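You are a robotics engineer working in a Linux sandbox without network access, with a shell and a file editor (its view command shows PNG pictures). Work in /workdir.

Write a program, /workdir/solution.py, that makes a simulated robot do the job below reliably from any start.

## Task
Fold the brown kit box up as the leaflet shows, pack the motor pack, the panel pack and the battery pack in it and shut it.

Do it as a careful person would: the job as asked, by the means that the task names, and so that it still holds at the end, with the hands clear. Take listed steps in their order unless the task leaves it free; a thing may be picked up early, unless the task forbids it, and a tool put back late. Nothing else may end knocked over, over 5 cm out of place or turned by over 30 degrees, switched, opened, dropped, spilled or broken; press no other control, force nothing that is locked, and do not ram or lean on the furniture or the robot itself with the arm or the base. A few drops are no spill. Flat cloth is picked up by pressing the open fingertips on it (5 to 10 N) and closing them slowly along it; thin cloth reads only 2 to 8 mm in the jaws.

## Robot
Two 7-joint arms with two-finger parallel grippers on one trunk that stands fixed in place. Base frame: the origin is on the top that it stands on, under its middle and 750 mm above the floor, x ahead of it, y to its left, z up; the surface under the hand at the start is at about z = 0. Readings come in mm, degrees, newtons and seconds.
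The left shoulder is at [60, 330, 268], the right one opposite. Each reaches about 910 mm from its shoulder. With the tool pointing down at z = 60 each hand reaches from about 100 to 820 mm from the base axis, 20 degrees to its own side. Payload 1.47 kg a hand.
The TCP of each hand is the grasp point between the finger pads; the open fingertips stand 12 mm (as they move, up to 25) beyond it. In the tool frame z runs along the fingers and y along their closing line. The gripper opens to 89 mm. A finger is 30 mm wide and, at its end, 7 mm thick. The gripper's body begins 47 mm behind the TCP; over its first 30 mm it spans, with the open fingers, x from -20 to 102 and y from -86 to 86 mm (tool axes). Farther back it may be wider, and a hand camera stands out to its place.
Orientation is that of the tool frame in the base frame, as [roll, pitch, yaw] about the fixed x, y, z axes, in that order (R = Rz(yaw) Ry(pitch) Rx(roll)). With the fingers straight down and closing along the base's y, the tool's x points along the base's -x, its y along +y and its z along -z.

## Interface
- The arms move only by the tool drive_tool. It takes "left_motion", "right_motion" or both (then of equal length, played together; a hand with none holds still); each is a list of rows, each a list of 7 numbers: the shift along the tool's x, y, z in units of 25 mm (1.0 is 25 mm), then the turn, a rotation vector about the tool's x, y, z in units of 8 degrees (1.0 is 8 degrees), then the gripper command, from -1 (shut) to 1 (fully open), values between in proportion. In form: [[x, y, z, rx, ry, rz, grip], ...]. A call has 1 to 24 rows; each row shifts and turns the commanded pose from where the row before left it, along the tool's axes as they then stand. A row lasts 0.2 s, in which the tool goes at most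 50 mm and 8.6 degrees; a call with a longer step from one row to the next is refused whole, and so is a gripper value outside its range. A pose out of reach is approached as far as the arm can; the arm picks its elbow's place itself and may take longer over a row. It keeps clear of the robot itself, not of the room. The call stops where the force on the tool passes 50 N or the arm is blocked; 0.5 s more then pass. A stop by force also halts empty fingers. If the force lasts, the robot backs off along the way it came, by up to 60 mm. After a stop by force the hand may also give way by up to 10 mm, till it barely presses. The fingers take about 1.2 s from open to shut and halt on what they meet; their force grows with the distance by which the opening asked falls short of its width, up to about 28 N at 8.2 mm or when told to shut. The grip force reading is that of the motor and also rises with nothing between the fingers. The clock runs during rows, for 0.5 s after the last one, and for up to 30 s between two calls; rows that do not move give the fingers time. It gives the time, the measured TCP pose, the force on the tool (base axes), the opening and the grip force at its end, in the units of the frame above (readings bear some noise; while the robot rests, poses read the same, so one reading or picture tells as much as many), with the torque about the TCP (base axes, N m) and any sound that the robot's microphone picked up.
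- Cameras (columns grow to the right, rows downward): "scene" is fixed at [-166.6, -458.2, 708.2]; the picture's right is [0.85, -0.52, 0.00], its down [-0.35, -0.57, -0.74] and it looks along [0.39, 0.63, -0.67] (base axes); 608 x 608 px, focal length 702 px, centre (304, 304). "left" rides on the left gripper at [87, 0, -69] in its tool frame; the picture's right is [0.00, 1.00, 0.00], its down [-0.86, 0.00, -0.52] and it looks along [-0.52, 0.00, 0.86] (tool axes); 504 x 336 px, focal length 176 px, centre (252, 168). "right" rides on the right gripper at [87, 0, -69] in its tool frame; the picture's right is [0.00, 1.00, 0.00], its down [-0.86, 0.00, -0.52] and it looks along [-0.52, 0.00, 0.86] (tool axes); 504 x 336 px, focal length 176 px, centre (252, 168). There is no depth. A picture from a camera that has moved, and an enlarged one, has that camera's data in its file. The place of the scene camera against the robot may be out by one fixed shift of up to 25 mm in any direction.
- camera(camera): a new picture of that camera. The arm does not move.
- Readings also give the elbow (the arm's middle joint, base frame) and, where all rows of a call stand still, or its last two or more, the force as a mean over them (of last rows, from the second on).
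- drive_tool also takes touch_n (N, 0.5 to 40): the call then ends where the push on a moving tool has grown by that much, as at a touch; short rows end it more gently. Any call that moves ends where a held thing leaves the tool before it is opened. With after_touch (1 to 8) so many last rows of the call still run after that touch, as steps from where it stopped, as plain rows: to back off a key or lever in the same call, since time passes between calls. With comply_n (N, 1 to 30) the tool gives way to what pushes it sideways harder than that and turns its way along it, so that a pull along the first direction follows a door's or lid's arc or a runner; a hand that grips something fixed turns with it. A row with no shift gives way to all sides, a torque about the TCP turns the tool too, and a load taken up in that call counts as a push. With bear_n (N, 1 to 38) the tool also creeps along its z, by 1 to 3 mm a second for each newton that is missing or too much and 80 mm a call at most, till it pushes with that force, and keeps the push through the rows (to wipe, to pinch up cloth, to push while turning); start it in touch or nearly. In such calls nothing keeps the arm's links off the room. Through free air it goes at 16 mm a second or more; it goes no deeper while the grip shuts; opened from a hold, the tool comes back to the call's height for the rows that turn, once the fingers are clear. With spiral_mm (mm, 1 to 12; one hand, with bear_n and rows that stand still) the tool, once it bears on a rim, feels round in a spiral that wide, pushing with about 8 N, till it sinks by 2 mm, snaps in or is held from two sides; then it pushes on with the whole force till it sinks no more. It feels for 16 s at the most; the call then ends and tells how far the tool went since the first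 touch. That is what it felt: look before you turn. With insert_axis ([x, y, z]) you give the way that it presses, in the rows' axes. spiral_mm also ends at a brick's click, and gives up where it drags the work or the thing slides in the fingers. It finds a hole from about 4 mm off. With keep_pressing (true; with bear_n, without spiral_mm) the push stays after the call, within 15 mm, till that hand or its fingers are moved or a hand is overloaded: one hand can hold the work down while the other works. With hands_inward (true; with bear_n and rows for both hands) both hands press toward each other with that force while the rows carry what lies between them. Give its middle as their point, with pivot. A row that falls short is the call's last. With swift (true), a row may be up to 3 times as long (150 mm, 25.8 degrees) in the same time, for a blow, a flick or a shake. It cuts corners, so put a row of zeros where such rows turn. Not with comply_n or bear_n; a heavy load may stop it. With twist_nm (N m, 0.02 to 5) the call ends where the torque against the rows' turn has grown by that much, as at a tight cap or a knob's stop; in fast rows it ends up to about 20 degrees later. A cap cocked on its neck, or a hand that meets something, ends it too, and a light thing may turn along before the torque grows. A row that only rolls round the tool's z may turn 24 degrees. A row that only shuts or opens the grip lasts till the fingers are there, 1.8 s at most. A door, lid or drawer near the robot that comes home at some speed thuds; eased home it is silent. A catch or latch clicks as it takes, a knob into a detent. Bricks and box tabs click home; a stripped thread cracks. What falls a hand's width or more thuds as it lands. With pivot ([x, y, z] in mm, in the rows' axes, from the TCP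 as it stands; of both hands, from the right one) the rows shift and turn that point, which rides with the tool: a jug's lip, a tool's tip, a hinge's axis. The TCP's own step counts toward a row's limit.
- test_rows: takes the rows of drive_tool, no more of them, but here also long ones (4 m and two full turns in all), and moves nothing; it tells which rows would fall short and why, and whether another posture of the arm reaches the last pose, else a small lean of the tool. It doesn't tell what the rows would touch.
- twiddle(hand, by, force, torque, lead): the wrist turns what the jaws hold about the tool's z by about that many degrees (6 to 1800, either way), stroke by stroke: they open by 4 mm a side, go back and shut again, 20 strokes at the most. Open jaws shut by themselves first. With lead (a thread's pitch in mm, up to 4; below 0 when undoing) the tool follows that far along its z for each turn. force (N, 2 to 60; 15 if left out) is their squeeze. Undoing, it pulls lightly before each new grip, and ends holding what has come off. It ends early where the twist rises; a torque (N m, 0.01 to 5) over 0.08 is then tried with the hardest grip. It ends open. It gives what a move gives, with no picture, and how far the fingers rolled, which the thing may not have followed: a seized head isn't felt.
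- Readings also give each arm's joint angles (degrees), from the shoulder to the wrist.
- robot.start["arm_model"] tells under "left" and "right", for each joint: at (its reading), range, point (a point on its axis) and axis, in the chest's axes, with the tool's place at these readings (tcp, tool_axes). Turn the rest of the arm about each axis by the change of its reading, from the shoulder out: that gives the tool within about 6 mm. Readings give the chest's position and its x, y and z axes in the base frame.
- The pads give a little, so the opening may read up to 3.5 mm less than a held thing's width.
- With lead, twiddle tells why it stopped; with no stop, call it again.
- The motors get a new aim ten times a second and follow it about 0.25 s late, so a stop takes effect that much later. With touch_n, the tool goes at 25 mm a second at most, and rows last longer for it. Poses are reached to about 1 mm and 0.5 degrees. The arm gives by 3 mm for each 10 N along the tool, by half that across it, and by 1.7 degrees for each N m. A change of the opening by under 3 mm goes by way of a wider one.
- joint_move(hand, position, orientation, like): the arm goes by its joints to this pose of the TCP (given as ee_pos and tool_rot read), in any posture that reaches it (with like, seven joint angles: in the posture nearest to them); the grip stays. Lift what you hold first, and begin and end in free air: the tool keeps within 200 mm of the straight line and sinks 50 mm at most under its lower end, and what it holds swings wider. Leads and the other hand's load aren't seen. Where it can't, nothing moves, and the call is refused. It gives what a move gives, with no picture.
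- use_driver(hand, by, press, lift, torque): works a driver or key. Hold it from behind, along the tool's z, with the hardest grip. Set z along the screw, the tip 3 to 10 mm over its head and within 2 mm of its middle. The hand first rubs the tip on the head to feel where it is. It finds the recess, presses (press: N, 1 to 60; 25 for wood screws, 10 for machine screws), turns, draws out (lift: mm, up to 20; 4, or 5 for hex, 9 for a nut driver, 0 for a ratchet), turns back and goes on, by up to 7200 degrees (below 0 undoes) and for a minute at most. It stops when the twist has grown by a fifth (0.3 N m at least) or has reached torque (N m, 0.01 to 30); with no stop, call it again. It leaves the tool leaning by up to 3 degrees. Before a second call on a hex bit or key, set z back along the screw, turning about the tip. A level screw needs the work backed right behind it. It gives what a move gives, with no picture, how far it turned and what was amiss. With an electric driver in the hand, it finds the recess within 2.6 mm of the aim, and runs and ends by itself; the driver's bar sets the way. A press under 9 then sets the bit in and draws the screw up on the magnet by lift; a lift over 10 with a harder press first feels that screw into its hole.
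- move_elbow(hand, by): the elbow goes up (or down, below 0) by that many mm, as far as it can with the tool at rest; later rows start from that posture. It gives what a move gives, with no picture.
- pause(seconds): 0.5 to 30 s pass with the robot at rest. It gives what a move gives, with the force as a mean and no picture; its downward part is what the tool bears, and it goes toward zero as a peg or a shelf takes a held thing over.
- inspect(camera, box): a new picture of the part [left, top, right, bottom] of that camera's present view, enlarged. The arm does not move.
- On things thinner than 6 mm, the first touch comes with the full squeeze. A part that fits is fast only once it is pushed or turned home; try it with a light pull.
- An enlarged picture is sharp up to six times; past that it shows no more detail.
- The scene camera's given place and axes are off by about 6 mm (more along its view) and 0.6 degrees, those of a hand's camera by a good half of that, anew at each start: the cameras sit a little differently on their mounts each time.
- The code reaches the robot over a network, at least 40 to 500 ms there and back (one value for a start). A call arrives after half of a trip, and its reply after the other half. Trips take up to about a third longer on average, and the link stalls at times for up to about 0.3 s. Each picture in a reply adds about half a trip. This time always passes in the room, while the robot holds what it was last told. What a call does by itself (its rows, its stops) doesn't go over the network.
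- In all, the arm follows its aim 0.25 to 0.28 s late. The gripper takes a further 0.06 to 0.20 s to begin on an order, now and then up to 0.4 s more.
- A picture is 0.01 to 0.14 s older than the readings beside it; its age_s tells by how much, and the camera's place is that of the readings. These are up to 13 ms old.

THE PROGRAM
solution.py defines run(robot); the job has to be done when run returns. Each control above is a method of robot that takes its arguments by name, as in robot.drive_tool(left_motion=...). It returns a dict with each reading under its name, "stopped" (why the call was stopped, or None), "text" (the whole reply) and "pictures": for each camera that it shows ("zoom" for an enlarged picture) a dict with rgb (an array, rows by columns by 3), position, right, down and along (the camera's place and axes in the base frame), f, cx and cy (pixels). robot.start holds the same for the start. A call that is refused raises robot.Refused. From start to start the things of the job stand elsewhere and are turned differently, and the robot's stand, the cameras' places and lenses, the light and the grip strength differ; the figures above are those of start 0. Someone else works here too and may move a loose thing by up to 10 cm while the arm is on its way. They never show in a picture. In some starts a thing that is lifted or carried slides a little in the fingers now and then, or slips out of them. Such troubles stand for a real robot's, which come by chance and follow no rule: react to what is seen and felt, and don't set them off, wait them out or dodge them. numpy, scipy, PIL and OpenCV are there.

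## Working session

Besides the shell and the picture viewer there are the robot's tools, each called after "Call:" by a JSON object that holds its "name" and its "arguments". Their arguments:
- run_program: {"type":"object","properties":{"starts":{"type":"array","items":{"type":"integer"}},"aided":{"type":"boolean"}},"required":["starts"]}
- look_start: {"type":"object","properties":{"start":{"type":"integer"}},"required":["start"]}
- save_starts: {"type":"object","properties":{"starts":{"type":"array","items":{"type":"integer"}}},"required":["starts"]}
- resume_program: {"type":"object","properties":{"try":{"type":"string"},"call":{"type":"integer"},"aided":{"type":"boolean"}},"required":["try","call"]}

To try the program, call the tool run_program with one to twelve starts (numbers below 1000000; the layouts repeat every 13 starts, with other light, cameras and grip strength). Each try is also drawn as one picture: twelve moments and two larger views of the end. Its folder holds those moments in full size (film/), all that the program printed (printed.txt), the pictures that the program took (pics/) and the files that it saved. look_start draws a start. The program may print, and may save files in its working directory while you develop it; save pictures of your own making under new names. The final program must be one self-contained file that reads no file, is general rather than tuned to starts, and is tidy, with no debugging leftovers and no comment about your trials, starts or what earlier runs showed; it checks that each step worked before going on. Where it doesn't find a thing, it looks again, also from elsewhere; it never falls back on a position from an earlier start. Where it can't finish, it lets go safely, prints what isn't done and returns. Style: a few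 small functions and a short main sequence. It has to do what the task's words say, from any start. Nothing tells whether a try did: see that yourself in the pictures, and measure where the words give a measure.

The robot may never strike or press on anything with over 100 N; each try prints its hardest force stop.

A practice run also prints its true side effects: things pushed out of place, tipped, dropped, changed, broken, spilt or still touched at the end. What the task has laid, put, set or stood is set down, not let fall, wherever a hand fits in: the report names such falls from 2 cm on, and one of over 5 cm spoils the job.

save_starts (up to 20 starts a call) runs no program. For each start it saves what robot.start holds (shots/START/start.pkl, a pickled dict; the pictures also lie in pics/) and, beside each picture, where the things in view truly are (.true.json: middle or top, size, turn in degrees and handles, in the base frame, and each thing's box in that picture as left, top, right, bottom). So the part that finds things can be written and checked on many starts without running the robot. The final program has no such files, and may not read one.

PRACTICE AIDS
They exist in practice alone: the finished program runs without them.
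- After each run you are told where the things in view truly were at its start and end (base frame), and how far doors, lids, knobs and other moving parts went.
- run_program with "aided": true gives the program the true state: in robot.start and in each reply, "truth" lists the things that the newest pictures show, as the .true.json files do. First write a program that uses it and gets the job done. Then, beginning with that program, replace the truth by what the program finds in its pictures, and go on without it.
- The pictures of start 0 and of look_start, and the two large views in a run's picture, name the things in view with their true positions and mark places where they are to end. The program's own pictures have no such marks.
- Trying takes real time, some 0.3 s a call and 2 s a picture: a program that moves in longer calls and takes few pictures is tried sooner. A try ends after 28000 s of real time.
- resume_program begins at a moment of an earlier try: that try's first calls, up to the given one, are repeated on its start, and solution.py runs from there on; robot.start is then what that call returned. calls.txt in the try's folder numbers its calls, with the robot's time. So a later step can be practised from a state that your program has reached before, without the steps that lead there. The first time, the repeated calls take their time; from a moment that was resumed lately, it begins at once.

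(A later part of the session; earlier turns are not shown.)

```bash
cd /workdir; cat dev/rig.py dev/base.py
```

```text
import re
from contextlib import suppress

import cv2
import numpy as np
from scipy.spatial.transform import Rotation

X, Y, Z = np.eye(3)
WIDE = 89.0                      # the jaws' full opening


class Failed(Exception):
    """A step did not work and cannot be put right."""


def vec(*v):
    return np.array(v, float)


def unit(v):
    return np.asarray(v, float) / np.linalg.norm(v)


def turn(axis, degrees):
    return Rotation.from_rotvec(unit(axis) * np.radians(degrees)).as_matrix()


def sin(degrees):
    return np.sin(np.radians(degrees))


def cos(degrees):
    return np.cos(np.radians(degrees))


def tool(camera_side, lean_x=0, lean_y=0, spin=0):
    """Tool axes: fingers down, the wrist leaning toward +x and +y by these angles."""
    z = -unit([np.tan(np.radians(lean_x)), np.tan(np.radians(lean_y)), 1])
    x = turn(Z, spin) @ camera_side
    x = unit(x - z * (x @ z))
    return np.stack([x, np.cross(z, x), z], 1)


def tip_length(opening):
    """How far the fingertips stand beyond the TCP; they swing on 55 mm links."""
    return np.sqrt(55 ** 2 - (opening / 2 - 9) ** 2) - 29.9


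def at_tip(point, axes, opening, side=None, out=0.0):
    """The pose that puts the middle between the fingertips on a point; with side, the
    inner edge of the fingertip on that side (or the place `out` mm behind that edge)."""
    tcp = point - axes[:, 2] * tip_length(opening)
    if side is not None:
        tcp = tcp - axes[:, 1] * np.sign(axes[:, 1] @ side) * (opening / 2 + out)
    return tcp, axes, opening


def between(a, b, step=40.0, rows=1):
    """Evenly spaced poses from a (left out) to b, each within a row's limits."""
    swing = Rotation.from_matrix(a[1].T @ b[1]).as_rotvec()
    n = int(max(rows, np.ceil(np.linalg.norm(b[0] - a[0]) / step), np.ceil(np.degrees(np.linalg.norm(swing)) / 8.4)))
    return [(a[0] + (b[0] - a[0]) * t, a[1] @ Rotation.from_rotvec(swing * t).as_matrix(), b[2])
            for t in np.arange(1, n + 1) / n]


def shifted(pose, by, opening=None):
    return pose[0] + by, pose[1], pose[2] if opening is None else opening


class Frame:
    """A frame on the table; y may be mirrored."""

    def __init__(self, x=0.0, y=0.0, yaw=0.0, mirror=1):
        self.origin, self.yaw, self.mirror = vec(x, y, 0), yaw, mirror
        self.flip = np.diag([1.0, mirror, 1.0])
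        self.axes = turn(Z, yaw) @ self.flip

    def out(self, pose):
        return self.origin + self.axes @ pose[0], self.axes @ pose[1] @ self.flip, pose[2]

    def into(self, pose):
        return self.axes.T @ (pose[0] - self.origin), self.axes.T @ pose[1] @ self.flip, pose[2]


class Rig:
    """The two arms. Poses are (TCP, tool axes, opening) in self.frame."""

    def __init__(self, robot):
        self.robot, self.reply, self.frame = robot, robot.start, Frame()
        self.side, self.carrying, self.clicks = {'N': 'left', 'F': 'right'}, False, 0
        self.aim = {side: self.read(side) for side in ('left', 'right')}
        self.cameras, self.clutter, self.angle = {}, np.zeros((0, 3)), dict.fromkeys(PANELS, 0.0)

    def read(self, side):
        axes = Rotation.from_euler('xyz', self.reply[side + '_tool_rot'], degrees=True).as_matrix()
        return vec(*self.reply[side + '_ee_pos']), axes, self.reply[side + '_opening']

    def pose(self, hand):
        return self.frame.into(self.read(self.side[hand]))

    def goal(self, hand):
        return self.frame.into(self.aim[self.side[hand]])

    def force(self, hand):
        return self.frame.axes.T @ vec(*self.reply[self.side[hand] + '_contact_force'])

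    def joints(self, hand):
        return vec(*self.reply[self.side[hand] + '_joint angles'])

    def rows(self, side, path):
        rows, (p, r, _) = [], self.aim[side]
        for q, s, opening in path:
            swing = np.degrees(Rotation.from_matrix(r.T @ s).as_rotvec())
            grip = np.clip(2 * opening / WIDE - 1, -1, 1)
            rows.append([float(v) for v in (*(r.T @ (q - p) / 25), *(swing / 8), grip)])
            p, r = q, s
        return rows

    def move(self, step=40.0, options=None, **routes):
        """Takes each named hand through its poses; two hands keep in step. False if stopped."""
        here = {hand: self.goal(hand) for hand in routes}
        paths = {self.side[hand]: [] for hand in routes}
        for i in range(max(map(len, routes.values()))):
            there = {hand: route[min(i, len(route) - 1)] for hand, route in routes.items()}
            n = max(len(between(here[hand], there[hand], step)) for hand in routes)
            for hand in routes:
                paths[self.side[hand]] += map(self.frame.out, between(here[hand], there[hand], step, n))
            here = there
        while any(paths.values()):
            motions = {side + '_motion': self.rows(side, path[:24]) for side, path in paths.items()}
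            wanted = {side: paths.get(side, [aim] * max(map(len, paths.values()))) for side, aim in self.aim.items()}
            self.reply = self.robot.drive_tool(**motions, **(options or {}))
            stopped = self.reply['stopped']
            self.clicks += sum(heard.count('click') for heard in re.findall(r'heard: (.*)', self.reply['text']))
            short = [float(mm) for mm in re.findall(r'short by ([\d.]+) mm', self.reply['text'])]
            for side, path in paths.items():
                self.aim[side] = path[:24][-1]
                if stopped or options or np.linalg.norm(self.reply[side + '_contact_force']) < 2:
                    self.aim[side] = self.read(side)[:2] + self.aim[side][2:]
            if stopped:
                self.aim = {side: self.read(side)[:2] + aim[2:] for side, aim in self.aim.items()}
            if max(short, default=0) > 6:
                raise Failed('a pose was out of reach')
            if stopped and 'left the tool' in stopped and not self.carrying:
                row = int(re.search(r'row (\d+)', stopped).group(1))
                paths = {side: between(self.aim[side], path[row - 1], rows=3) + path[row:] for side, path in wanted.items()}
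            elif stopped and (not options or 'as was asked' not in stopped):
                raise Failed(stopped)
            elif stopped:
                return False
            else:
                paths = {side: path[24:] for side, path in paths.items()}
        return True

    def press(self, hand, by):
        """Shifts the aim of a hand that is in touch with something."""
        pose = shifted(self.goal(hand), by)
        self.move(**{hand: [pose]})
        self.aim[self.side[hand]] = self.frame.out(pose)

    def swing(self, hand, pose, like=None):
        """Goes by the joints, in the posture nearest to `like`."""
        side = self.side[hand]
        p, r, _ = self.frame.out(pose)
        self.reply = self.robot.joint_move(
            hand=side, position=p.tolist(), orientation=Rotation.from_matrix(r).as_euler('xyz', degrees=True).tolist(),
            **({'like': list(like)} if like is not None else {}))
        self.aim[side] = self.read(side)[:2] + self.aim[side][2:]
        if self.reply['stopped']:
            raise Failed(self.reply['stopped'])
PARK, PARK_JOINTS = (290, 330, 330), (60, -50, -40, 130, -30, 90, 45)
LOOK_JOINTS = (62, -5, 12, 125, -5, 45, -10)


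def up(pose, height):
    return shifted(pose, Z * height)


def jaws(pose, opening):
    return pose[0], pose[1], opening


def about(pose, point, axis, degrees):
    swing = turn(axis, degrees)
    return point + swing @ (pose[0] - point), swing @ pose[1], pose[2]


def poke(point, normal, axes):
    """The pose in which the shut fingers touch a panel at a point; normal points at them."""
    half = axes[:, :2] @ (vec(15, 7) * np.clip(5 * normal @ axes[:, :2], -1, 1))
    return at_tip(point + half, axes, 0)


def bench(rig, point, axes, opening=0):
    """A pose given in the (mirrored) base frame, in the box's frame."""
    return rig.frame.into(Frame(mirror=rig.frame.mirror).out(at_tip(vec(*point), axes, opening)))


def spot(rig, x, y, yaw):
    return Frame(x, y * rig.frame.mirror, yaw * rig.frame.mirror, rig.frame.mirror)


def wrap(degrees):
    return (degrees + 180) % 360 - 180


def azimuth(v):
    return np.degrees(np.arctan2(v[1], v[0]))


def arm_base(rig, hand):
    return rig.frame.axes.T @ (vec(60, 330 if rig.side[hand] == 'left' else -330, 0) - rig.frame.origin)


def route(rig, hand, pose):
    """Poses that swing round the arm's base to a pose, and never turn the camera past that base."""
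    base, ahead = arm_base(rig, hand), azimuth(rig.frame.axes.T @ X)

    def polar(p, r, _):
        bearing = wrap(azimuth(p - base) - ahead) + ahead
        camera = wrap(azimuth(r[:, 0] - r[:, 2] * r[2, 0] / r[2, 2]) - bearing) + bearing
        return vec(bearing, np.hypot(*(p - base)[:2]), p[2], camera, *np.degrees(np.arctan(r[:2, 2] / r[2, 2])))
    a, b = polar(*rig.goal(hand)), polar(*pose)
    n = int(max(abs(b - a)[[0, 3]]) // 25) + 1
    return [(base + vec(r * cos(bearing), r * sin(bearing), z), tool(X, lean_x, lean_y, camera), pose[2])
            for bearing, r, z, camera, lean_x, lean_y in np.linspace(a, b, n + 1)[1:]]


def travel(rig, hand, pose):
    rig.move(**{hand: route(rig, hand, pose)})


def approach(rig, hand, pose, clear=60, then=()):
    """Sets the jaws, goes over the pose and comes straight down on it."""
    here = jaws(rig.goal(hand), pose[2])
    rig.move(**{hand: [here, *route(rig, hand, up(pose, max(clear, here[0][2] - pose[0][2]))), pose, *then]})


def hover(rig, hand, pose, height):
    """Stops over a pose, to see that the box has stayed where it was."""
    approach(rig, hand, up(pose, height), 0)
    look(rig)


def lean_on(rig, hand, way, force, stiffness):
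    """Pushes that way till the push is that hard."""
    for _ in range(7):
        push = -rig.force(hand) @ way
        if push > force - 1.5:
            st(rig, 'lean', hand, 1)
            return
        step = max(1, (force - push) / stiffness)
        rig.press(hand, way * step)
        stiffness = np.clip((-rig.force(hand) @ way - push) / step, 2.2, 6)
    if -rig.force(hand) @ way < force / 2:
        raise Failed('the card gives way')


def hold(rig, hand, point, axes, force=23, against=0 * Z):
    """Presses the card down with the shut fingertips, braced against a coming push."""
    pose = at_tip(vec(*point), axes, 0)
    hover(rig, hand, pose, 62)
    rig.move(**{hand: [up(pose, 13)]})
    if rig.move(options={'touch_n': 3}, **{hand: [up(pose, -6)]}):
        raise Failed('there is nothing to hold down')
    for _ in range(7):
        wrong = rig.force(hand) - force * (Z + 0.3 * against)
        if abs(wrong).max() < 2.5:
            break
        rig.press(hand, wrong / vec(2.8, 2.8, 4.5))
    st(rig, 'hold', hand, 1)


def let_go(rig, hand, height=90):
    """Takes the load off without dragging the card, and rises."""
    here = jaws(rig.pose(hand), rig.goal(hand)[2])
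    rig.move(**{hand: [here, up(here, 3), up(here, 25), up(here, height)]})


def pinch(rig, hand, point, axes, opening=50, clear=70, layers=1):
    pose = at_tip(vec(*point), axes, 0)
    hover(rig, hand, jaws(pose, opening), clear)
    rig.move(**{hand: [jaws(pose, opening), pose, pose, pose]})
    st(rig, 'pinched', hand, 1)
    check_card(rig, hand, layers)


def check_card(rig, hand, layers=1):
    if not 3 * layers - 2 < rig.pose(hand)[2] < 3 * layers + 5:
        raise Failed('the jaws missed the card')


def unpinch(rig, hand, opening=40, height=80):
    pose = jaws(rig.goal(hand), opening)
    rig.move(**{hand: [pose, pose, up(pose, height)]})


def go_home(rig):
    """N out of the way; F over the box, where its camera sees all of it."""
    homes = {'N': (bench(rig, PARK, tool(X), WIDE), PARK_JOINTS),
             'F': (bench(rig, (np.clip(rig.frame.origin[0], 130, 190), 70, 220), tool(Y, 0, -18), WIDE), LOOK_JOINTS)}
    if (rig.frame.axes @ (rig.goal('F')[0] - rig.goal('N')[0]))[0] > 30:
        rig.move(F=[up(rig.goal('F'), max(0, 160 - rig.goal('F')[0][2]))])
        make_room(rig)
    for hand, (home, joints) in homes.items():
        here = rig.goal(hand)
        if np.linalg.norm(here[0] - home[0]) > 20 or abs(here[1] - home[1]).max() > 0.2:
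            here = up(here, max(0, home[0][2] - 100 - here[0][2]))
            rig.move(**{hand: [here]})
            travel(rig, hand, home)
        st(rig, 'home', hand, 1)
        if abs(rig.joints(hand) - joints).max() > 30:
            rig.swing(hand, home, joints)
            st(rig, 'reset', hand, 1)


def make_room(rig):
    travel(rig, 'F', bench(rig, (275, -230, 230), tool(X), WIDE))


def back_off(rig):
    """Eases off whatever the hands hold or press, and lifts them clear."""
    rig.carrying = False
    for hand in 'NF':
        here = rig.pose(hand)
        if here[0][2] < 200:
            loose = jaws(here, min(WIDE, here[2] + 12))
            for pose in (loose, shifted(loose, -20 * here[1][:, 2]), shifted(loose, -80 * here[1][:, 2])):
                with suppress(Failed):
                    rig.move(step=10, **{hand: [pose, pose]})


class Panel:
    """A panel that lies flat; the pad of the outer finger lifts it by its free edge."""

    def __init__(self, rig, hand, name, hinge, out, length, camera, lean=(0, 0)):
        self.rig, self.hand, self.hinge, self.out, self.length = rig, hand, hinge, out, length
        self.angle, self.high, self.off = rig.angle[name], 0, 0
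        self.axes = lambda outward: tool(camera, *(outward * out[:2] + lean))

    def go(self, *poses, **more):
        self.rig.move(**{self.hand: list(poses)}, **more)

    def point(self, angle, r):
        return self.hinge + self.out * (r * cos(angle) + 1.5 * sin(angle)) + Z * (r * sin(angle) - 1.5 * cos(angle))

    def edge(self, angle, inward=0, down=0, opening=45):
        return at_tip(self.point(angle, self.length) - self.out * inward - Z * down, self.axes(5), opening, self.out)

    def face(self, angle, opening=24):
        return at_tip(self.point(angle, self.length - 11), self.axes(15), opening, self.out)

    def catch(self):
        """Presses the pad against the edge, just over the table. Gives how far it aims past the edge; 0 if there is none."""
        rig, hand, edge = self.rig, self.hand, self.edge
        corner = 15 * abs(self.axes(5)[2, 0])
        approach(rig, hand, edge(0, -8, -corner - 8), 50, [edge(0, -8, -corner - 3), edge(0, -8, 2 - corner)])
        st(rig, 'table', hand, 1)
        self.high = max(rig.pose(hand)[0][2] - edge(0)[0][2], corner - 0.4)
        for down in (0, 1):
            self.go(edge(0, -8, down - self.high), edge(0, 7, down - self.high), step=4)
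            st(rig, 'swept', hand)
            if rig.force(hand) @ self.out > 2.5 + down:
                lean_on(rig, hand, -self.out, 14.5, 2.2)
                self.settle(0, 1.5)
                log('  high %.1f off %.1f more %.1f' % (self.high, self.off, (edge(0)[0] - rig.goal(hand)[0]) @ self.out))
                return (edge(0)[0] - rig.goal(hand)[0]) @ self.out
            log('no edge')
            self.go(edge(0, 5, -self.high - 5), edge(0, -8, -self.high - 5))
        return 0

    def settle(self, angle, give):
        """Corrects the crease's place by where the pad has met the edge."""
        self.off = (self.edge(angle)[0] - self.rig.pose(self.hand)[0]) @ self.out - give
        self.hinge = self.hinge - self.out * self.off

    def crack(self, past):
        """Lifts the edge by friction till the crease gives and the panel stays off the table."""
        edge, high = self.edge, self.high
        for angles in (range(6, 31, 6), (36, 42)):
            self.go(*[edge(a, past, -high) for a in angles])
            st(self.rig, 'first', self.hand)
            if self.rig.force(self.hand) @ self.out < 4:
                raise Failed('the edge slipped off the pad')
            if (edge(angles[-1])[0] - self.rig.pose(self.hand)[0]) @ self.out > 1:
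                break
        self.settle(angles[-1], 3)
        log('  off %.1f' % self.off)
        self.go(edge(angles[-1], -2), edge(15, -4, -high), edge(10, -5, -high), edge(10, -5, min(7, self.length * sin(10)) - high))
        st(self.rig, 'released', self.hand)

    def fold(self, top=162, force=0):
        """Folds it well past upright, since it springs back about half the way."""
        if self.angle > 25:
            approach(self.rig, self.hand, self.edge(12, -3, 3, 80))
        elif past := self.catch():
            self.crack(past)
        self.go(*[self.edge(a, 2.5, np.interp(a, [12, 30, 50, 80], [7 - self.high, 7, 7, 11]), 45 if a < 55 else 34) for a in np.arange(12, 81, 6)],
                *[self.face(a) for a in [*range(90, top, 8), top, top]])
        st(self.rig, 'folded', self.hand, 1)
        if force:
            lean_on(self.rig, self.hand, -Z, force, 2.6)
        self.go(*[self.face(a) for a in range(top - 12, 70, -12)], self.face(70, 40), up(self.face(70, 40), 1.4 * self.length))
        st(self.rig, 'left', self.hand)


def fold_ear(rig, hand, side, end, axes, start=None, z=14):
    """Sweeps an ear round till it lies along its side wall; axes gives the tool's axes at an angle."""
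    def at(angle, off=0):
        along, normal = vec(-side * sin(angle), end * cos(angle), 0), vec(side * cos(angle), end * sin(angle), 0)
        return poke(vec(side * 98, end * 68.2, z) + along * np.interp(angle, [20, 60], [30, 38]) + normal * (1.5 + off),
                    normal, axes(angle))
    start = start or [at(0, 18)]
    approach(rig, hand, start[0], 55)
    rig.move(step=10, **{hand: [*start, at(0)]})
    st(rig, 'beside', hand, 1)
    rig.move(**{hand: [at(a) for a in [*range(10, 61, 10), *range(72, 150, 12), 152, 152]]})
    st(rig, 'ear in', hand, 1)
    rig.move(**{hand: [*[at(a) for a in range(135, 55, -15)], up(at(60), 55)]})
    st(rig, 'ear out', hand)
```

```bash
cd /workdir; cat dev/tray.py dev/main.py dev/dbg.py dev/dbg2.py; cat dev/t2.py dev/t0.py dev/data.py
```

```text
FLAT, TRAY, EARS, LID, PACKING = (108, 146, 0), (188, 148, 7), (185, 58, 0), (162, -20, 0), (186, 56, -2)
ROLLED = {'front wall': 89, 'wall top': 87, 'inner wall': 92, 'far side': 90, 'near side': 90, 'far front ear': 90, 'near front ear': 90}
SHUT = {'back wall': 89, 'lid': 92, 'flap': 86}
BACK = vec(0, 71.7, 1.5)         # on the crease between floor and back wall


def drag_blank(rig, way):
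    """Slides the flat blank with a finger on its floor."""
    far = np.linalg.norm(way)
    way = way / far * min(1.15 * far + 3, 190)
    point = np.clip(bench(rig, (135, 60, 0), tool(X))[0] - way, (-70, -50, 3), (70, 50, 3))
    hold(rig, 'F', point, tool(Y, 0, 14 * max(0, unit(way)[1])), 10)
    here, askew = rig.goal('F'), np.clip(wrap(rig.frame.yaw) * rig.frame.mirror, -far / 6, far / 6)
    rig.move(step=6, F=[shifted(about(here, point, Z, -askew), way)])
    st(rig, 'dragged', 'F')
    let_go(rig, 'F', 60)


def carry(rig, to):
    """Slides the box by a wall; toward the packs' board its front is lifted on the way."""
    hand, tilt = 'F', 6 * (to == LID)
    if rig.angle['near side'] < 45:
        pinch(rig, hand, (96.3, 0, 14), tool(Y), 60)
    elif rig.angle['back wall'] > 18:
        pinch(rig, hand, (20, -68, 30), tool(X), 36, layers=3)
    else:
        hand = 'N'
        make_room(rig)
        pinch(rig, hand, (96.3, 38, 14), tool(-Y), 34)
    here, new = rig.goal(hand), spot(rig, *to)
    raised = about(here, BACK, X, -tilt)
    rig.move(step=15, **{hand: [raised, rig.frame.into(new.out(raised)), rig.frame.into(new.out(here))]})
    rig.frame, rig.angle['floor'] = new, tilt / 4
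    st(rig, 'carried', hand, 1)
    unpinch(rig, hand, 36, 90)


def bring(rig, place):
    """Gets the box to the place where the next step has room."""
    for _ in range(6):
        there = spot(rig, *place)
        way = rig.frame.axes.T @ (there.origin - rig.frame.origin)
        flat = rig.angle['far side'] < 45
        log('bring', way, wrap(there.yaw - rig.frame.yaw))
        if np.linalg.norm(way) < (13 if place == FLAT else 9) and (place == FLAT or abs(wrap(there.yaw - rig.frame.yaw)) < 5):
            return
        if flat:
            attempt(rig, drag_blank, way)
        else:
            attempt(rig, carry, place)
        look_round(rig)
    raise Failed('the box does not slide to its place')


def check_side(rig, side):
    look(rig, {side + ' side': 74, side + ' front ear': -11, side + ' back ear': -11})
    if rig.angle[side + ' side'] < 55:
        raise Failed(f'the {side} side does not stand')


def far_side(rig):
    yaw = wrap(rig.frame.yaw) * rig.frame.mirror
    point, axes, _ = bench(rig, (44, 112, 120), tool(-X, -6, -10, min(yaw, 0)))
    travel(rig, 'F', bench(rig, (250, 0, 180), tool(Y), 45))
    rig.swing('N', bench(rig, (330, 330, 330), tool(-Y)), [0, -20, 0, 120, 0, 70, -90])
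    rig.move(N=[bench(rig, (220, 170, 226), tool(-X, spin=45)), (point, axes, 0)])
    hold(rig, 'N', (*(point + axes[:, 2] * tip_length(0))[:2], 3), axes, against=-X)
    if rig.angle['far side'] < 55:
        Panel(rig, 'F', 'far side', vec(96.3, -10, 1.5), X, 48.7, Y).fold()
        check_side(rig, 'far')
    fold_ear(rig, 'F', 1, -1, lambda a: tool(Y, 8), [at_tip(vec(139, -110, 14), tool(Y, 8), 0)])
    let_go(rig, 'N', 120)
    rig.move(F=[bench(rig, (250, 0, 180), tool(Y), 45)])
    rig.move(N=[bench(rig, (220, 170, 226), tool(-X, spin=45)), bench(rig, (330, 330, 330), tool(-Y))])


def near_side(rig):
    make_room(rig)
    hold(rig, 'N', (55, 5, 3), tool(X, 10, spin=20), against=X)
    travel(rig, 'F', at_tip(vec(-30, -150, 130), tool(Y), 45))
    rig.move(F=[at_tip(vec(-90, -40, 120), tool(Y), 45)])
    if rig.angle['near side'] < 55:
        Panel(rig, 'F', 'near side', vec(-96.3, -5, 1.5), -X, 48.7, Y).fold()
        check_side(rig, 'near')
    fold_ear(rig, 'F', -1, -1, lambda a: tool(Y, np.interp(a, [60, 110], [-12, 6]), np.interp(a, [25, 45, 65, 80], [20, 10, 2, 0])),
             [at_tip(vec(*p), tool(Y, -12, 20), 0) for p in ((-130, -75, 45), (-122, -78, 14), (-114, -100, 14))])
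    let_go(rig, 'N')


def front_wall(rig):
    travel(rig, 'F', at_tip(vec(55, -160, 120), tool(-X), 45))
    hold(rig, 'N', (66, 42, 3), tool(X, 8), against=Y)
    inner = Panel(rig, 'F', 'inner wall', vec(55, -126.3, 1.5), -Y, 48.7, -X)
    past = inner.catch()

    def edge(angle, r, wall=0):
        slope = lambda a: vec(0, -cos(a), sin(a))
        return vec(55, inner.off - 71.5, 1.5) + 47.8 * slope(wall) + 7 * slope((angle + wall) / 2) + r * slope(angle)

    def pad(angle, r, down=0, opening=45):
        return at_tip(edge(angle, r) - Z * down, tool(-X, 0, -5), opening, -Y)

    def grip(wall, opening=0):
        return jaws(at_tip(edge(90, 24, wall), tool(-X), 0), opening)
    if past:
        rig.move(F=[pad(a, 48.7 - past * np.interp(a, [20, 65], [1, .55]), 1.5) for a in (5, 12, 22, 33, 44, 55, 66)])
        st(rig, 'curled', 'F')
        rig.move(F=[pad(50, 56), pad(30, 56), pad(0, 56, -2)])
        st(rig, 'released', 'F')
    rig.move(F=[pad(a, 47.5, np.interp(a, [50, 80], [9, 16]), np.interp(a, [50, 80], [45, 20])) for a in np.arange(14, 91, 7.6)])
    rig.move(F=[grip(0)] * 3)
    st(rig, 'pinched', 'F')
    check_card(rig, 'F')
    rig.move(F=[grip(a) for a in range(8, 89, 8)])
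    st(rig, 'up', 'F')
    rig.move(F=[grip(75), grip(60), grip(60, 40), shifted(grip(60, 40), vec(0, -15, 70))])
    st(rig, 'back', 'F')
    let_go(rig, 'N')


def roll_wall(rig):
    if rig.clicks and rig.angle['front wall'] > 78:
        return
    travel(rig, 'F', at_tip(vec(-36, -150, 160), tool(Y), 0))
    pinch(rig, 'N', (96.3, 35, 14), tool(Y))

    def go(tag, *steps, step=10):
        rig.move(step=step, F=[at_tip(vec(-36, y - 15, z), tool(Y, lean), opening, X) for y, z, opening, lean in steps])
        st(rig, tag, 'F')
    go('before', (-165, 130, 0, 0), (-165, 55, 0, 0), step=40)
    go('up', (-110, 58, 0, 0), (-80, 64, 0, 0), (-62, 65, 20, 0), step=12)
    go('astride', *[(-60, 64, 89, 0)] * 3, (-59, 62, 89, -16))
    go('side in', (-58, 61, 80, -17), (-58, 60, 72, -18), (-58, 59, 65, -18))
    go('press', (-55, 56, 64, -16), (-52, 52, 63, -13), (-51, 48, 63, -11), step=2)
    unpinch(rig, 'N', 30, 70)
    lock_tabs(rig)
    unpinch(rig, 'N', 30, 80)
    rig.move(F=[up(rig.goal('F'), 14)])
    unpinch(rig, 'F', 89, 70)
    st(rig, 'locked', '')
    with suppress(Failed):
        travel(rig, 'N', at_tip(vec(150, 0, 170), tool(X), 30))
        hold(rig, 'F', (-20, -62, 51), tool(Y, 0, 5), 20)
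        let_go(rig, 'F')


def lock_tabs(rig):

    def astride(y, z, gap=2):
        return at_tip(vec(55, y, z), tool(X), y + 73 + gap, Y)

    def on_wall(angle, r, gap=2):
        return astride(-65 + r * sin(angle) - 1.5 * cos(angle), 50 + r * cos(angle) + 1.5 * sin(angle), gap)
    travel(rig, 'N', up(on_wall(80, 38, 10), 70))
    rig.angle.update(ROLLED)
    look(rig, {'wall top': 40, 'inner wall': 46})
    pressing = rig.goal('F')
    for _ in range(3):
        approach(rig, 'N', on_wall(80, 38, 10), 50)
        rig.move(step=5, N=[on_wall(a, r) for a, r in ((100, 38), (115, 38), (130, 38), (140, 39))])
        rig.move(step=3, N=[astride(-40, 14), astride(-40, 5.5), *[astride(-46, 5.5, 0)] * 2])
        st(rig, 'roll')
        eased = jaws(up(rig.pose('F'), 3), pressing[2])
        rig.move(F=[eased])
        if rig.spoil:
            rig.spoil = False; rig.move(N=[astride(-28, 5.5)] * 5); st(rig, 'SPOILT')
        rig.move(step=3, N=[astride(-54, 6.5, 0), astride(-62, 8, 0)])
        st(rig, 'deep')
        if rig.pose('N')[2] < 34:
            break
        rig.move(F=[pressing])   # the inner wall's edge has caught on the pad
        unpinch(rig, 'N', 70, 50)
        st(rig, 'AGAIN roll')
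    pose, rig.clicks = rig.goal('N'), 0
    for loose in (9.5, 8, 11, 6.5, 9.5, 8, 5):
        rig.move(N=[jaws(pose, 0), *[jaws(up(pose, 2), 0)] * 3])
        st(rig, 'squeezed')
        home = rig.pose('N')[2] < 12
        rig.move(N=[*[jaws(up(pose, 2), loose)] * 3, jaws(pose, loose)])
        st(rig, 'loose')
        if not home:
            continue
        lean_on(rig, 'F', -Z, 28, 2.6)
        if rig.clicks >= 2:
            return
        rig.move(F=[eased])
    raise Failed('the tabs do not click')


def squeeze_ear(rig, hand, side, axes):
    """Pinches a back ear flat against its side wall, so that it stays turned in."""
    def at(angle, opening):
        point = vec(side * (96.3 - 38 * sin(angle) + 1.5 * cos(angle)), 83.2 + 38 * cos(angle) + 1.5 * sin(angle), 14)
        return at_tip(point, axes, opening, -side * X)
    arc = [at(55, 44), at(75, 44), at(95, 44), at(115, 42), at(135, 34), at(155, 23)]
    shut = at_tip(vec(side * 94, 46, 14), axes, 0)
    approach(rig, hand, arc[0], 55)
    st(rig, 'behind', hand, 1)
    rig.move(step=10, **{hand: [*arc, shut, shut, shut]})
    st(rig, 'squeezed', hand, 1)
    check_card(rig, hand, 2)
    rig.angle['far back ear' if side > 0 else 'near back ear'] = 92
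    rig.move(step=10, **{hand: [jaws(shut, 23), *arc[::-1], up(arc[0], 60)]})
    st(rig, 'left', hand)


def back_ears(rig):
    hold(rig, 'F', (-50, -25, 3), tool(Y, 0, -5), 15)
    fold_ear(rig, 'N', 1, 1, lambda a: tool(-Y), z=16)
    squeeze_ear(rig, 'N', 1, tool(-Y))
    pinch(rig, 'N', (96.3, 38, 14), tool(-Y), 34)
    let_go(rig, 'F', 110)
    fold_ear(rig, 'F', -1, 1, lambda a: tool(Y, 0, np.interp(a, [30, 80], [-12, 0])), z=16)
    squeeze_ear(rig, 'F', -1, tool(Y, 0, -8))
    unpinch(rig, 'N', 34, 90)
def attempt(rig, action, *arguments):
    """Tries an action; where it goes wrong, the hands back off."""
    try:
        action(rig, *arguments)
        return True
    except (Failed, rig.robot.Refused) as trouble:
        print(f'{action.__name__}: {trouble}')
        log('TROUBLE', action.__name__, trouble); st(rig, 'at', j=1)
        back_off(rig)
        return False


# each step, where the box lies for it, the angles at which it leaves the creases and the least that will do
STEPS = (
    (survey, FLAT, {}, {}),
    (far_side, FLAT, {'far side': 74, 'far front ear': 76, 'far back ear': -10}, {'far side': 55, 'far front ear': 55}),
    (near_side, TRAY, {'near side': 70, 'near front ear': 76, 'near back ear': -12}, {'near side': 55, 'near front ear': 55}),
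    (front_wall, TRAY, {'front wall': 38, 'wall top': 8, 'inner wall': 22}, {'front wall': 20}),
    (roll_wall, TRAY, ROLLED, {'front wall': 78, 'inner wall': 70}),
    (back_ears, EARS, {'near back ear': 92, 'far back ear': 92}, {'near back ear': 75, 'far back ear': 75}),
    (clear_the_way, EARS, {}, {}),
    (near_wing, LID, {'near wing': 94}, {'near wing': 85}),
    (far_wing, LID, {'far wing': 94}, {'far wing': 85}),
    (fold_flap, LID, {'flap': 56}, {'flap': 40}),
    (back_wall, LID, {'back wall': 33, 'lid': 3, 'flap': 52}, {'back wall': 18}),
    (pack_box, PACKING, {}, {}),
    (shut_lid, PACKING, SHUT, {'back wall': 78, 'lid': 80}),
)


def achieve(rig, step, place, expected, least):
    """Does a step, and again if it goes wrong or the panels do not stand at their least angles."""
    for _ in range(4):
        bring(rig, place)
        went_well = attempt(rig, step)
        look_round(rig, expected)
        if went_well and all(rig.angle[panel] >= angle for panel, angle in least.items()):
            log('====', step.__name__, 'done, calls', rig.robot.n); st(rig, 'state', '')
            return
        log('AGAIN', step.__name__); st(rig, 'state', '')
    raise Failed(f'{step.__name__} did not work')


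def run(robot):
    rig, left = Rig(robot), list(STEPS)
    try:
        find_blank(rig)
        while left:
            achieve(rig, *left[0])
            left.pop(0)
    except (Failed, robot.Refused) as trouble:
        back_off(rig)
        print(f'Stopped: {trouble}. Not done:', ', '.join(step.__name__.replace('_', ' ') for step, *_ in left))
        log('FAILED', trouble); st(rig, 'at', j=1)
import json
np.set_printoptions(precision=1, suppress=True, linewidth=220)
_log=open('log.txt','w'); _looks=open('looks.jsonl','w')
def log(*a):
    _log.write(' '.join(str(x) for x in a)+'\n'); _log.flush()
_seen={}; _last=['']
def truth(rig):
    T={t['name'].replace('brown kit box ',''):t for t in rig.robot.truth}; _seen.update(T); return T
def true_angles(rig,T):
    m=1 if cos(_seen['brown kit box']['yaw'])>0 else -1; A={}
    for n,t in T.items():
        if 'now' in t:
            w=n.replace('lid wing','wing').replace('lid flap','flap').split()
            if w[0] in('left','right'): w[0]='far' if (w[0]=='right')==(m>0) else 'near'
            A[' '.join(w)]=t['now']
    return A
def angles(rig):
    T=truth(rig); m=rig.frame.mirror
    if 'brown kit box' not in _seen: return ''
    A=true_angles(rig,_seen); old=getattr(rig,'_A',{}); rig._A={**old}
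    s=''
    for n,a in sorted(A.items()):
        if abs(a-old.get(n,0))>2.5:
            s+=f" {''.join(x[0] for x in n.split()) if ' ' in n else n}{'g' if 'wing' in n else ''}={a:.0f}"; rig._A[n]=a
    if 'brown kit box' in T:
        t=T['brown kit box']; c=rig.frame.axes.T@(vec(*t['centre'])-rig.frame.origin); dy=wrap(t['yaw']-rig.frame.yaw-(180 if m<0 else 0))
        s+=f" box{np.round(c).astype(int)} {dy*m:.0f}"+(f" t{t['tilt']}" if t['tilt'] else '')
    return s
def st(rig,tag,hands='NF',j=False):
    if tag=='home' and j==1 and rig.pose(hands)[0][2]>200: return
    s=''
    if tag=='state': rig._A={}
    for h in hands:
        p=rig.pose(h); s+=f" {h}{p[0]} e{p[0]-rig.goal(h)[0]} F{np.round(rig.force(h)).astype(int)} o{p[2]:.0f}"
        if j: s+=f" j{np.round(rig.joints(h)).astype(int)}"
    log(tag,f"{rig.reply['time']:.0f}s",s,angles(rig))
def record(rig,tag,pics,**more):
    import inspect
    truth(rig)
    _looks.write(json.dumps(dict(tag=tag,by=[f.function for f in inspect.stack()[3:8]],time=rig.reply['time'],mirror=rig.frame.mirror,truth=_seen,
        pics={k:[float(v) for v in p['position']] for k,p in pics.items()},**more))+'\n'); _looks.flush()
class Count:
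    def __init__(s,r,n=0): s.r=r; s.n=n; s.start=r.start; s.Refused=r.Refused; s.truth=r.start.get('truth',[])
    def __getattr__(s,k):
        f=getattr(s.r,k)
        def g(**a):
            s.n+=1
            r=f(**a); s.truth=r.get('truth',[]); _seen.update({t['name'].replace('brown kit box ',''):t for t in s.truth})
            for l in r.get('text','').split('\n') if k not in('camera','inspect','test_rows') else []:
                if l and not l.startswith(('stops so','time','left_','right_','chest','left joints','right joints','head pan')) and 'changed by as much' not in l: log('   !',s.n,l.replace('; the commanded pose is now the measured one','')[:200])
            return r
        return g
_init=Rig.__init__
Rig.__init__=lambda s,r:_init(s,Count(r))


_snap,_recognise,_find_pack=snap,recognise,find_pack
def snap(rig,hand):
    v=_snap(rig,hand); record(rig,'snap',{rig.side[hand]:v.picture},angle={k:float(a) for k,a in rig.angle.items()},frame=[*map(float,rig.frame.origin[:2]),float(rig.frame.yaw)]); return v
def short(n): return (''.join(x[0] for x in n.split()) if ' ' in n else n)+('g' if 'wing' in n else '')
def recognise(rig,views,frames,expected):
    import inspect
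    old=rig.frame; ok=_recognise(rig,views,frames,expected); f=rig.frame; s=''; A={}; by=inspect.stack()[1].function
    if 'brown kit box' in _seen:
        t=_seen['brown kit box']; e=f.axes.T@(f.origin-t['centre']); dy=wrap(f.yaw-t['yaw']+(180 if f.mirror<0 else 0))
        s=f"err{e[:2]} {dy:.1f}"+(' BIGERR' if (np.hypot(*e[:2])>3.5 or abs(dy)>1.5) and by!='find_blank' else ''); A=true_angles(rig,_seen)
    log('  see',by,ok,s,'moved',(old.axes.T@(f.origin-old.origin))[:2],' '.join(f"{short(n)}={rig.angle[n]:.0f}/{A.get(n,0):.0f}" for n in expected))
    return ok
def find_pack(rig,name):
    p=_find_pack(rig,name); s=''
    if p is not None and name in _seen:
        t=_seen[name]; c=rig.frame.axes.T@(vec(*t['centre'])-rig.frame.origin)
        s=f"err{p.bottom+Z*p.size[2]/2-c} {(azimuth(rig.frame.axes@p.along)-t['yaw']+90)%180-90:.0f} tilt {t['tilt']}"
    log('  pack',name,p and p.bottom,p and (round(azimuth(p.along)),p.size[2]),s); return p

_find_blank=find_blank
def find_blank(rig):
    _find_blank(rig); c=_seen['brown kit box']['centre']
    k=int(np.argmin([np.hypot(c[0]-x,c[1]-y)+abs(wrap(w-_seen['brown kit box']['yaw'])) for x,y,w in((163,152,0),(180,150,-16),(164,-141,-12),(174,145,-12),(152,-148,-22),(175,171,-4),(120,182,175),(70,-152,-177),(151,-144,-176),(195,-161,161),(73,-180,-172),(158,107,7),(99,-163,20))]))
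    rig.k=k; rig.spoil=k in (1,5,8)
    print(k)
exec(open('/workdir/dev/t0.py').read())
import pickle,multiprocessing as mp,os
os.environ['OMP_NUM_THREADS']='1'; cv2.setNumThreads(1)
exec(open('/workdir/dev/packs.py').read().split('def fly')[0])
exec(open('/workdir/dev/look.py').read())
class R: pass
def job(run):
    L=looks(run); C=cameras(L); out=[]; last=None
    try:
        S=[i for i,d in enumerate(L) if d['by'][0]=='survey']; S=[S[0]-2,S[0]-1,*S[:8]]
        V=[v for i in S for v in views(L[i],C)]; fr,A=true_state(L[S[-1]]); fit_box(V,fr,A,[C['left'],C['right']])
    except Exception as e: return out
    for i,d in enumerate(L):
        if not any('find_pack' in b for b in d['by'][:2]): continue
        pos=list(d['pics'].values())[0]
        if last and np.linalg.norm(np.subtract(pos,last))<3: continue
        last=pos; v=views(d,C)[0]; rig=R(); rig.frame,rig.angle=true_state(d)
        globals()['snap']=lambda r,h:v
        t0=time.process_time()
        found=find_packs(rig) if 'find_packs' in globals() else {n:find_pack(rig,n) for n in PACKS}
        dt=time.process_time()-t0
        for n in PACKS:
            t=d['truth'].get(n)
            if not t: continue
            size=vec(*PACKS[n][0]); P=Pack(vec(*t['centre'])-Z*size[2]/2,t['yaw'],size)
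            uv=v.project(P.faces).reshape(-1,2); inside=(uv>0).all() and (uv<(504,300)).all()
            m=v.covered(P.faces); dark=(v.picture['rgb'][m].max(1)<30).mean() if m.any() else 1
            c=rig.frame.axes.T@(vec(*t['centre'])-rig.frame.origin); p=found.get(n)
            e=None if p is None else (*(p.bottom+Z*p.size[2]/2-c),(azimuth(rig.frame.axes@p.along)-t['yaw']+90)%180-90,p.size[2]==size[2])
            out.append(dict(run=run,i=i,n=n,area=int(m.sum()),inside=inside,dark=dark,e=e,inbox=abs(c[:2]).max()<90,tilt=t['tilt'],dt=dt,by=d['by'][1],score=getattr(p,'score',0)))
    return out
if __name__=='__main__':
    runs=[os.path.basename(r) for k in('067','068','070','073') for r in sorted(glob.glob(f'/workdir/runs/{k}_start*'))]
    with mp.Pool(int(os.cpu_count())) as P: O=sum(P.map(job,runs,1),[])
    pickle.dump(O,open('/tmp/o.pkl','wb')); print(len(O),'t',np.mean([o['dt'] for o in O]).round(2))
    for n in PACKS:
        for box in(0,1):
          for lo,hi in((100,300),(300,600),(600,1500),(1500,1e9)):
            S=[o for o in O if o['n']==n and o['inside'] and o['dark']<.15 and lo<=o['area']<hi and o['inbox']==box and not o['tilt']]
            if not S: continue
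            E=np.array([o['e'] for o in S if o['e']]).reshape(-1,5); d=np.hypot(E[:,0],E[:,1])
            print(n[:5],box,lo,len(S),'found',len(E),*(['xy',np.percentile(d,[50,90,100]),'z',np.percentile(E[:,2],[0,50,100]),'yaw',np.percentile(abs(E[:,3]),[50,90,100]),'side',int((E[:,4]==0).sum())] if len(E) else []))
    print('false',[(o['run'][4:],o['i'],o['n'][:3],round(np.hypot(*o['e'][:2]))) for o in O if o['e'] and np.hypot(*o['e'][:2])>30][:25])
import sys; sys.path.insert(0,'/workdir/dev')
from data import *
import cv2,time,collections
np.set_printoptions(precision=1,suppress=True,linewidth=200)
for f in('rig','base','see'): exec(open(f'/workdir/dev/{f}.py').read())
def true_state(d):
    T=d['truth']; t=T['brown kit box']; m=1 if cos(t['yaw'])>0 else -1
    fr=Frame(t['centre'][0],t['centre'][1],wrap(t['yaw']-(180 if m<0 else 0)),m); A={n:0 for n in PANELS}
    for n,t2 in T.items():
        if 'now' in t2:
            w=n.replace('lid wing','wing').replace('lid flap','flap').split()
            if w[0] in('left','right'): w[0]='far' if (w[0]=='right')==(m>0) else 'near'
            A[' '.join(w)]=t2['now'] if abs(t2['now'])>2 else 0
    A['floor']=t['tilt']; A['back wall']=A['back wall']-t['tilt'] if A['back wall']>t['tilt']+3 else 0
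    return fr,A
def cameras(L): return {c:Camera(load(f)) for d in L[:2] for c,f in d['files'].items()}
def views(d,C): return [View(C[c],load(f)) for c,f in d['files'].items()]
def draw(v,corners,k=3,box=None):
    im=cv2.resize(v.picture['rgb'],None,fx=k,fy=k,interpolation=cv2.INTER_CUBIC)
    for f in v.project(corners): cv2.polylines(im,[np.round(((f+.5)*k-.5)*16).astype(np.int32)],True,(255,255,0),1,cv2.LINE_AA,4)
    p=v.rim[:,:2]/v.rim[:,2:]*v.picture['f']+(v.picture['cx'],v.picture['cy'])
    for q in p*k: im[min(int(q[1]),im.shape[0]-1),min(int(q[0]),im.shape[1]-1)]=(255,0,0)
    return im
def calibrate(L,C):
    S=[i for i,d in enumerate(L) if d['by'][0]=='survey']; S=[S[0]-1,*S[:6]]
    V=[v for i in S for v in views(L[i],C)]; fr,A=true_state(L[S[-1]])
    f2,_=fit_box(V,fr,A,[C['left'],C['right']]); return V,fr,f2,A
import json,glob,os,numpy as np
from PIL import Image
def load(p):
    d=json.load(open(p[:-4]+'.json')); d['rgb']=np.array(Image.open(p).convert('RGB')); d['file']=p
    for k in('position','right','down','along'): d[k]=np.array(d[k])
    return d
def looks(run):
    fs=[f for f in sorted(glob.glob(f'/workdir/runs/{run}/pics/*.png'),key=lambda f:int(os.path.basename(f).split('_')[0])) if not os.path.basename(f).startswith('000')]
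    out=[];i=0
    for l in open(f'/workdir/runs/{run}/looks.jsonl'):
        d=json.loads(l); P={}
        for cam,pos in d['pics'].items():
            if i>=len(fs): return out
            assert fs[i].endswith(cam+'.png'),(fs[i],cam)
            P[cam]=fs[i]; i+=1
        d['files']=P; out.append(d)
    return out
def sheet(ims,cols,path='/tmp/m.png',scale=1):
    h=max(i.shape[0] for i in ims); w=max(i.shape[1] for i in ims)
    S=np.zeros((h*((len(ims)+cols-1)//cols),w*cols,3),np.uint8)
    for k,i in enumerate(ims): S[k//cols*h:k//cols*h+i.shape[0],k%cols*w:k%cols*w+i.shape[1]]=i
    I=Image.fromarray(S)
    if scale!=1: I=I.resize((int(I.width*scale),int(I.height*scale)),Image.LANCZOS)
    I.save(path)
```

```bash
cd /workdir; cat dev/lid.py; cat dev/x2.py dev/x3.py dev/b.sh dev/bx.sh dev/mk.sh dev/sum.sh dev/v.sh dev/c.sh; cp -r dev dev_old_073 2>/dev/null; mkdir -p dev/old/v073; cp dev/*.py dev/old/v073/; rm -rf dev_old_073
```

```text
def near_wing(rig):
    make_room(rig)
    hold(rig, 'N', (60, 186, 3), tool(X, 8), against=X)
    travel(rig, 'F', at_tip(vec(-50, 0, 130), tool(Y, 0, -15), 45))
    rig.move(F=[at_tip(vec(*point), tool(Y, 0, -15), 45) for point in ((-90, 110, 100), (-115, 150, 60))])
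    Panel(rig, 'F', 'near wing', vec(-92, 188, 1.5), -X, 40, Y, (0, -15)).fold(178, 10)
    rig.move(F=[shifted(rig.goal('F'), vec(0, -60, 20))])
    let_go(rig, 'N')


def far_wing(rig):
    hold(rig, 'F', (-55, 186, 3), tool(-X, -5), against=-X)
    Panel(rig, 'N', 'far wing', vec(92, 190, 1.5), X, 40, -Y).fold(178, 10)
    let_go(rig, 'F')


def fold_flap(rig):
    hold(rig, 'F', (40, 132, 3), tool(X, 0, -8), against=-Y)
    Panel(rig, 'N', 'flap', vec(58, 252.6, 1.5), Y, 39.9, X, (12, 0)).fold(108)
    let_go(rig, 'F')


def slope(angle):
    return vec(0, cos(angle), sin(angle))


def lid_point(angle, r, off=1.5):
    """A point on the lid's outer face; the back wall takes the first 90 degrees."""
    return BACK + 48.2 * slope(min(angle, 90)) + r * slope(angle) + off * slope(angle - 90) + X * 50


def back_wall(rig):
    """Lifts the lid by its flap till the back wall stands against the ears, and lets it spring back."""
    def at(angle):
        grip = about(at_tip(vec(58, 252.6, 14), tool(X, 12), 0), vec(0, 252.6, 1.5), X, max(0, angle - 54))
        return shifted(grip, 180.9 * (slope(angle) - Y) + Z * np.clip(angle - first, 0, 8))
    first = int(max(0, rig.angle['back wall'] + 0.73 * rig.angle['lid']))
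    if first > 24:
        return
    hold(rig, 'F', (-40, -25, 3), tool(X, 0, -5), 15)
    pinch(rig, 'N', vec(58, 71.7, 14) + 180.9 * slope(first), tool(X, 12), 70, 60)
    rig.move(step=20, N=[at(a) for a in [*range(first + 5, 96, 5), *[96] * 8]])
    st(rig, 'lifted', 'NF')
    rig.move(N=[at(a) for a in range(92, 35, -8)])
    unpinch(rig, 'N', 50, 60)
    st(rig, 'let go', 'N')
    let_go(rig, 'F')


def behind_lid(angle):
    """N's shut fingers behind the lid's free edge."""
    down = np.interp(angle, [30, 45, 90], [9, 12, 34])
    return at_tip(lid_point(angle, 132.7) - Z * down, tool(X, np.interp(angle, [50, 80], [12, 4])), 0, -Y, 7)


def on_lid(angle, r=50):
    """N's shut fingers on the lid, at r from its crease."""
    lean = min(22, angle - 90, max(0, 178 - angle))
    deep = np.interp(angle, [150, 165], [0, 1.5])
    return at_tip(lid_point(angle, r, 1.5 - deep), tool(X, 6, lean), 0, -Y, 7)


def on_flap(angle, flap, r):
    """F's shut fingers on the flap, at r from its crease."""
    point = lid_point(angle, 132.7, 0) + r * slope(angle + flap) + 1.5 * slope(angle + flap - 90)
    return at_tip(point - 5 * X, tool(-X, 0, -23), 0, Y, 7)


def swing_lid(rig):
    """N swings the lid over till its wings are in the box. F, leaning clear of the flap, stops the box sliding."""
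    brace = poke(vec(48, -73, 26), -Y, tool(-X, 20, -45))
    hover(rig, 'F', shifted(brace, -10 * Y), 70)
    rig.move(F=[shifted(brace, -10 * Y), brace])
    st(rig, 'braced', 'F', 1)
    if rig.angle['lid'] < 30:
        first = int(np.clip(rig.angle['back wall'] - 6, 15, 30))
        approach(rig, 'N', shifted(behind_lid(first), Y * 20), 70)
        st(rig, 'behind', 'N', 1)
        rig.move(step=15, N=[behind_lid(a) for a in [*range(first, 90, 6), 90]])
        st(rig, 'upright')
        rig.move(step=15, N=[on_lid(a, np.interp(a, [90, 114], [98, 50])) for a in range(96, 145, 4)])
    else:                        # a creased lid gives way before the back wall does, unless it is pushed low down
        approach(rig, 'N', at_tip(vec(50, 200, 57), tool(X, 12), 0), 150)
        st(rig, 'behind', 'N', 1)
        rig.move(step=8, N=[on_lid(140, 15)])
        st(rig, 'wall up')
        rig.move(step=6, N=[on_lid(144)])
    rig.angle.update({'back wall': 51, 'lid': 42})
    st(rig, 'over', 'NF', 1)
    rig.move(F=[shifted(brace, -18 * Y), shifted(on_flap(154, 30, 23), vec(0, -45, 8))])
    st(rig, 'F gone', 'NF', 1)


def tuck_flap(rig):
    """F turns the flap in behind the front wall while N lowers the lid. F slides toward the
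    crease as it pushes: that lifts the lid against N, whose friction keeps the box in place."""
    rig.move(step=10, N=[on_lid(149), on_lid(154)])
    rig.move(F=[up(on_flap(154, 25, 33), 6)])
    st(rig, '154', 'NF', 1)
    for angle, flap, r in ((154, 55, 32), (154, 80, 28), (155, 106, 23), (160, 108, 23), (164, 105, 23), (167, 99, 23)):
        rig.move(step=6, N=[on_lid(angle)], F=[on_flap(angle, flap, r)])
        st(rig, f'{angle} {flap}')
    rig.move(step=15, F=[shifted(rig.goal('F'), vec(0, y, z)) for y, z in ((-12, 4), (-45, 35))])
    st(rig, 'F off')


def shut_lid(rig):
    swing_lid(rig)
    tuck_flap(rig)
    rig.move(step=3, N=[on_lid(172), on_lid(178)])
    st(rig, '177', 'N')
    let_go(rig, 'N')

def setup(robot):
    rig=Rig(robot); truth(rig)
    for c in('left','right'): rig.robot.camera(camera=c)
    t=_seen['brown kit box']; m=1 if cos(t['yaw'])>0 else -1
    rig.frame=Frame(t['centre'][0],t['centre'][1],wrap(t['yaw']-(180 if m<0 else 0)),m)
    rig.side={'N':'left','F':'right'} if m>0 else {'N':'right','F':'left'}
    rig.angle.update(true_angles(rig,_seen)); st(rig,'state',j=1)
    return rig
def pic(rig,tag,*cams):
    from PIL import Image
    for c in cams:
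        if c=='zoom':
            p=rig.robot.start['pictures']['scene'] if 'scene' in rig.robot.start['pictures'] else None
            if not hasattr(rig,'sc'): rig.sc=rig.robot.camera(camera='scene')['pictures']['scene']
            p=rig.sc; d=rig.frame.origin+Z*80-p['position']; u=p['cx']+p['f']*(d@p['right'])/(d@p['along']); v=p['cy']+p['f']*(d@p['down'])/(d@p['along']); k=p['f']*190/(d@p['along'])
            r=rig.robot.inspect(camera='scene',box=[int(np.clip(x,0,608)) for x in(u-k,v-k,u+k,v+k)])['pictures']['zoom']
        else: r=rig.robot.camera(camera=rig.side[c])['pictures'][rig.side[c]]
        Image.fromarray(r['rgb']).save(f'p_{tag}_{c}.png')
    for n in('lid','flap','back wall'): log('     ',n,_seen[n].get('now'),rig.frame.axes.T@(vec(*_seen[n]['centre'])-rig.frame.origin))
def look(rig,expected=None): pass
def run(robot):
    rig=Rig(robot); find_blank(rig)
    Panel.catch=lambda s:(approach(s.rig,s.hand,s.edge(0,-8,-10),50),8)[1]
    Panel.crack=lambda s,p:s.go(*[s.edge(a,p,-6) for a in range(6,43,6)])
    globals()['lean_on']=lambda *a:None
    for d in ((0,0,0),(-7,6,4),(6,6,-4),(-6,-6,-4)):
        rig.frame=spot(rig,*(vec(*LID)+d)); log('-----',d); attempt(rig,near_wing); go_home(rig)
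    rig.frame=spot(rig,*TRAY); log('----- tray')
    travel(rig,'F',at_tip(vec(-50,-66,130),tool(Y),89)); travel(rig,'N',at_tip(vec(55,-67,90),tool(X),30))
    travel(rig, 'N', at_tip(vec(150, 0, 170), tool(X), 30)); hover(rig,'F',at_tip(vec(-20,-62,51),tool(Y,0,5),0),62); rig.move(F=[at_tip(vec(-20,-62,51),tool(Y,0,5),0)]); st(rig,'ok')
#!/bin/bash
cd /workdir; dev/mk.sh dev/rig.py dev/dbg.py dev/see.py dev/base.py dev/look.py dev/tray.py dev/lid.py dev/packs.py dev/main.py dev/dbg2.py; python3 -c "import os;os.chdir('/tmp');exec(open('/workdir/solution.py').read())"
#!/bin/bash
cd /workdir; dev/mk.sh dev/rig.py dev/dbg.py dev/see.py dev/base.py dev/look.py dev/tray.py dev/lid.py dev/packs.py dev/main.py dev/dbg2.py dev/x2.py ${1:-dev/x3.py}
#!/bin/bash
cd /workdir; cat "$@" > solution.py; python3 -m py_compile solution.py
#!/bin/bash
cd /workdir; for d in $(ls -d runs/$1*| sort -V); do echo "## $d $(grep '====' $d/log.txt | tail -1)"; grep -B1 -A1 -E 'FAILED|TROUBLE|AGAIN' $d/log.txt | grep -v '^--' | grep -v '^   !' | sed 's/ e\[[^]]*\]//g; s/  */ /g' | cut -c1-${2:-240} | head -${3:-8}; grep -q Traceback $d/printed.txt && tail -4 $d/printed.txt; grep -A1 'shut_lid done' $d/log.txt | tail -1; done; date
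#!/bin/bash
# v.sh run from nlines
cd /workdir; echo "## $1"; sed -n "/${2:-VARIANT}/,\$p" runs/$1/log.txt | sed 's/j\[[^]]*\]//g; s/ [0-9]*s / /; s/\.[0-9]*//g; s/  */ /g; s/\[ /[/g; s/ \]/]/g; s/ o0//g; s/ e\[0 0 0\]//g' | grep -v "^behind\|^bring" | head -${3:-22} | cut -c1-170
#!/bin/bash
sed 's/j\[[^]]*\]//g; s/ [0-9]*s / /; s/  */ /g; s/\[ /[/g; s/ \]/]/g; s/ o0//g; s/\. / /g; s/\.\]/]/g' | cut -c1-${1:-150}
```

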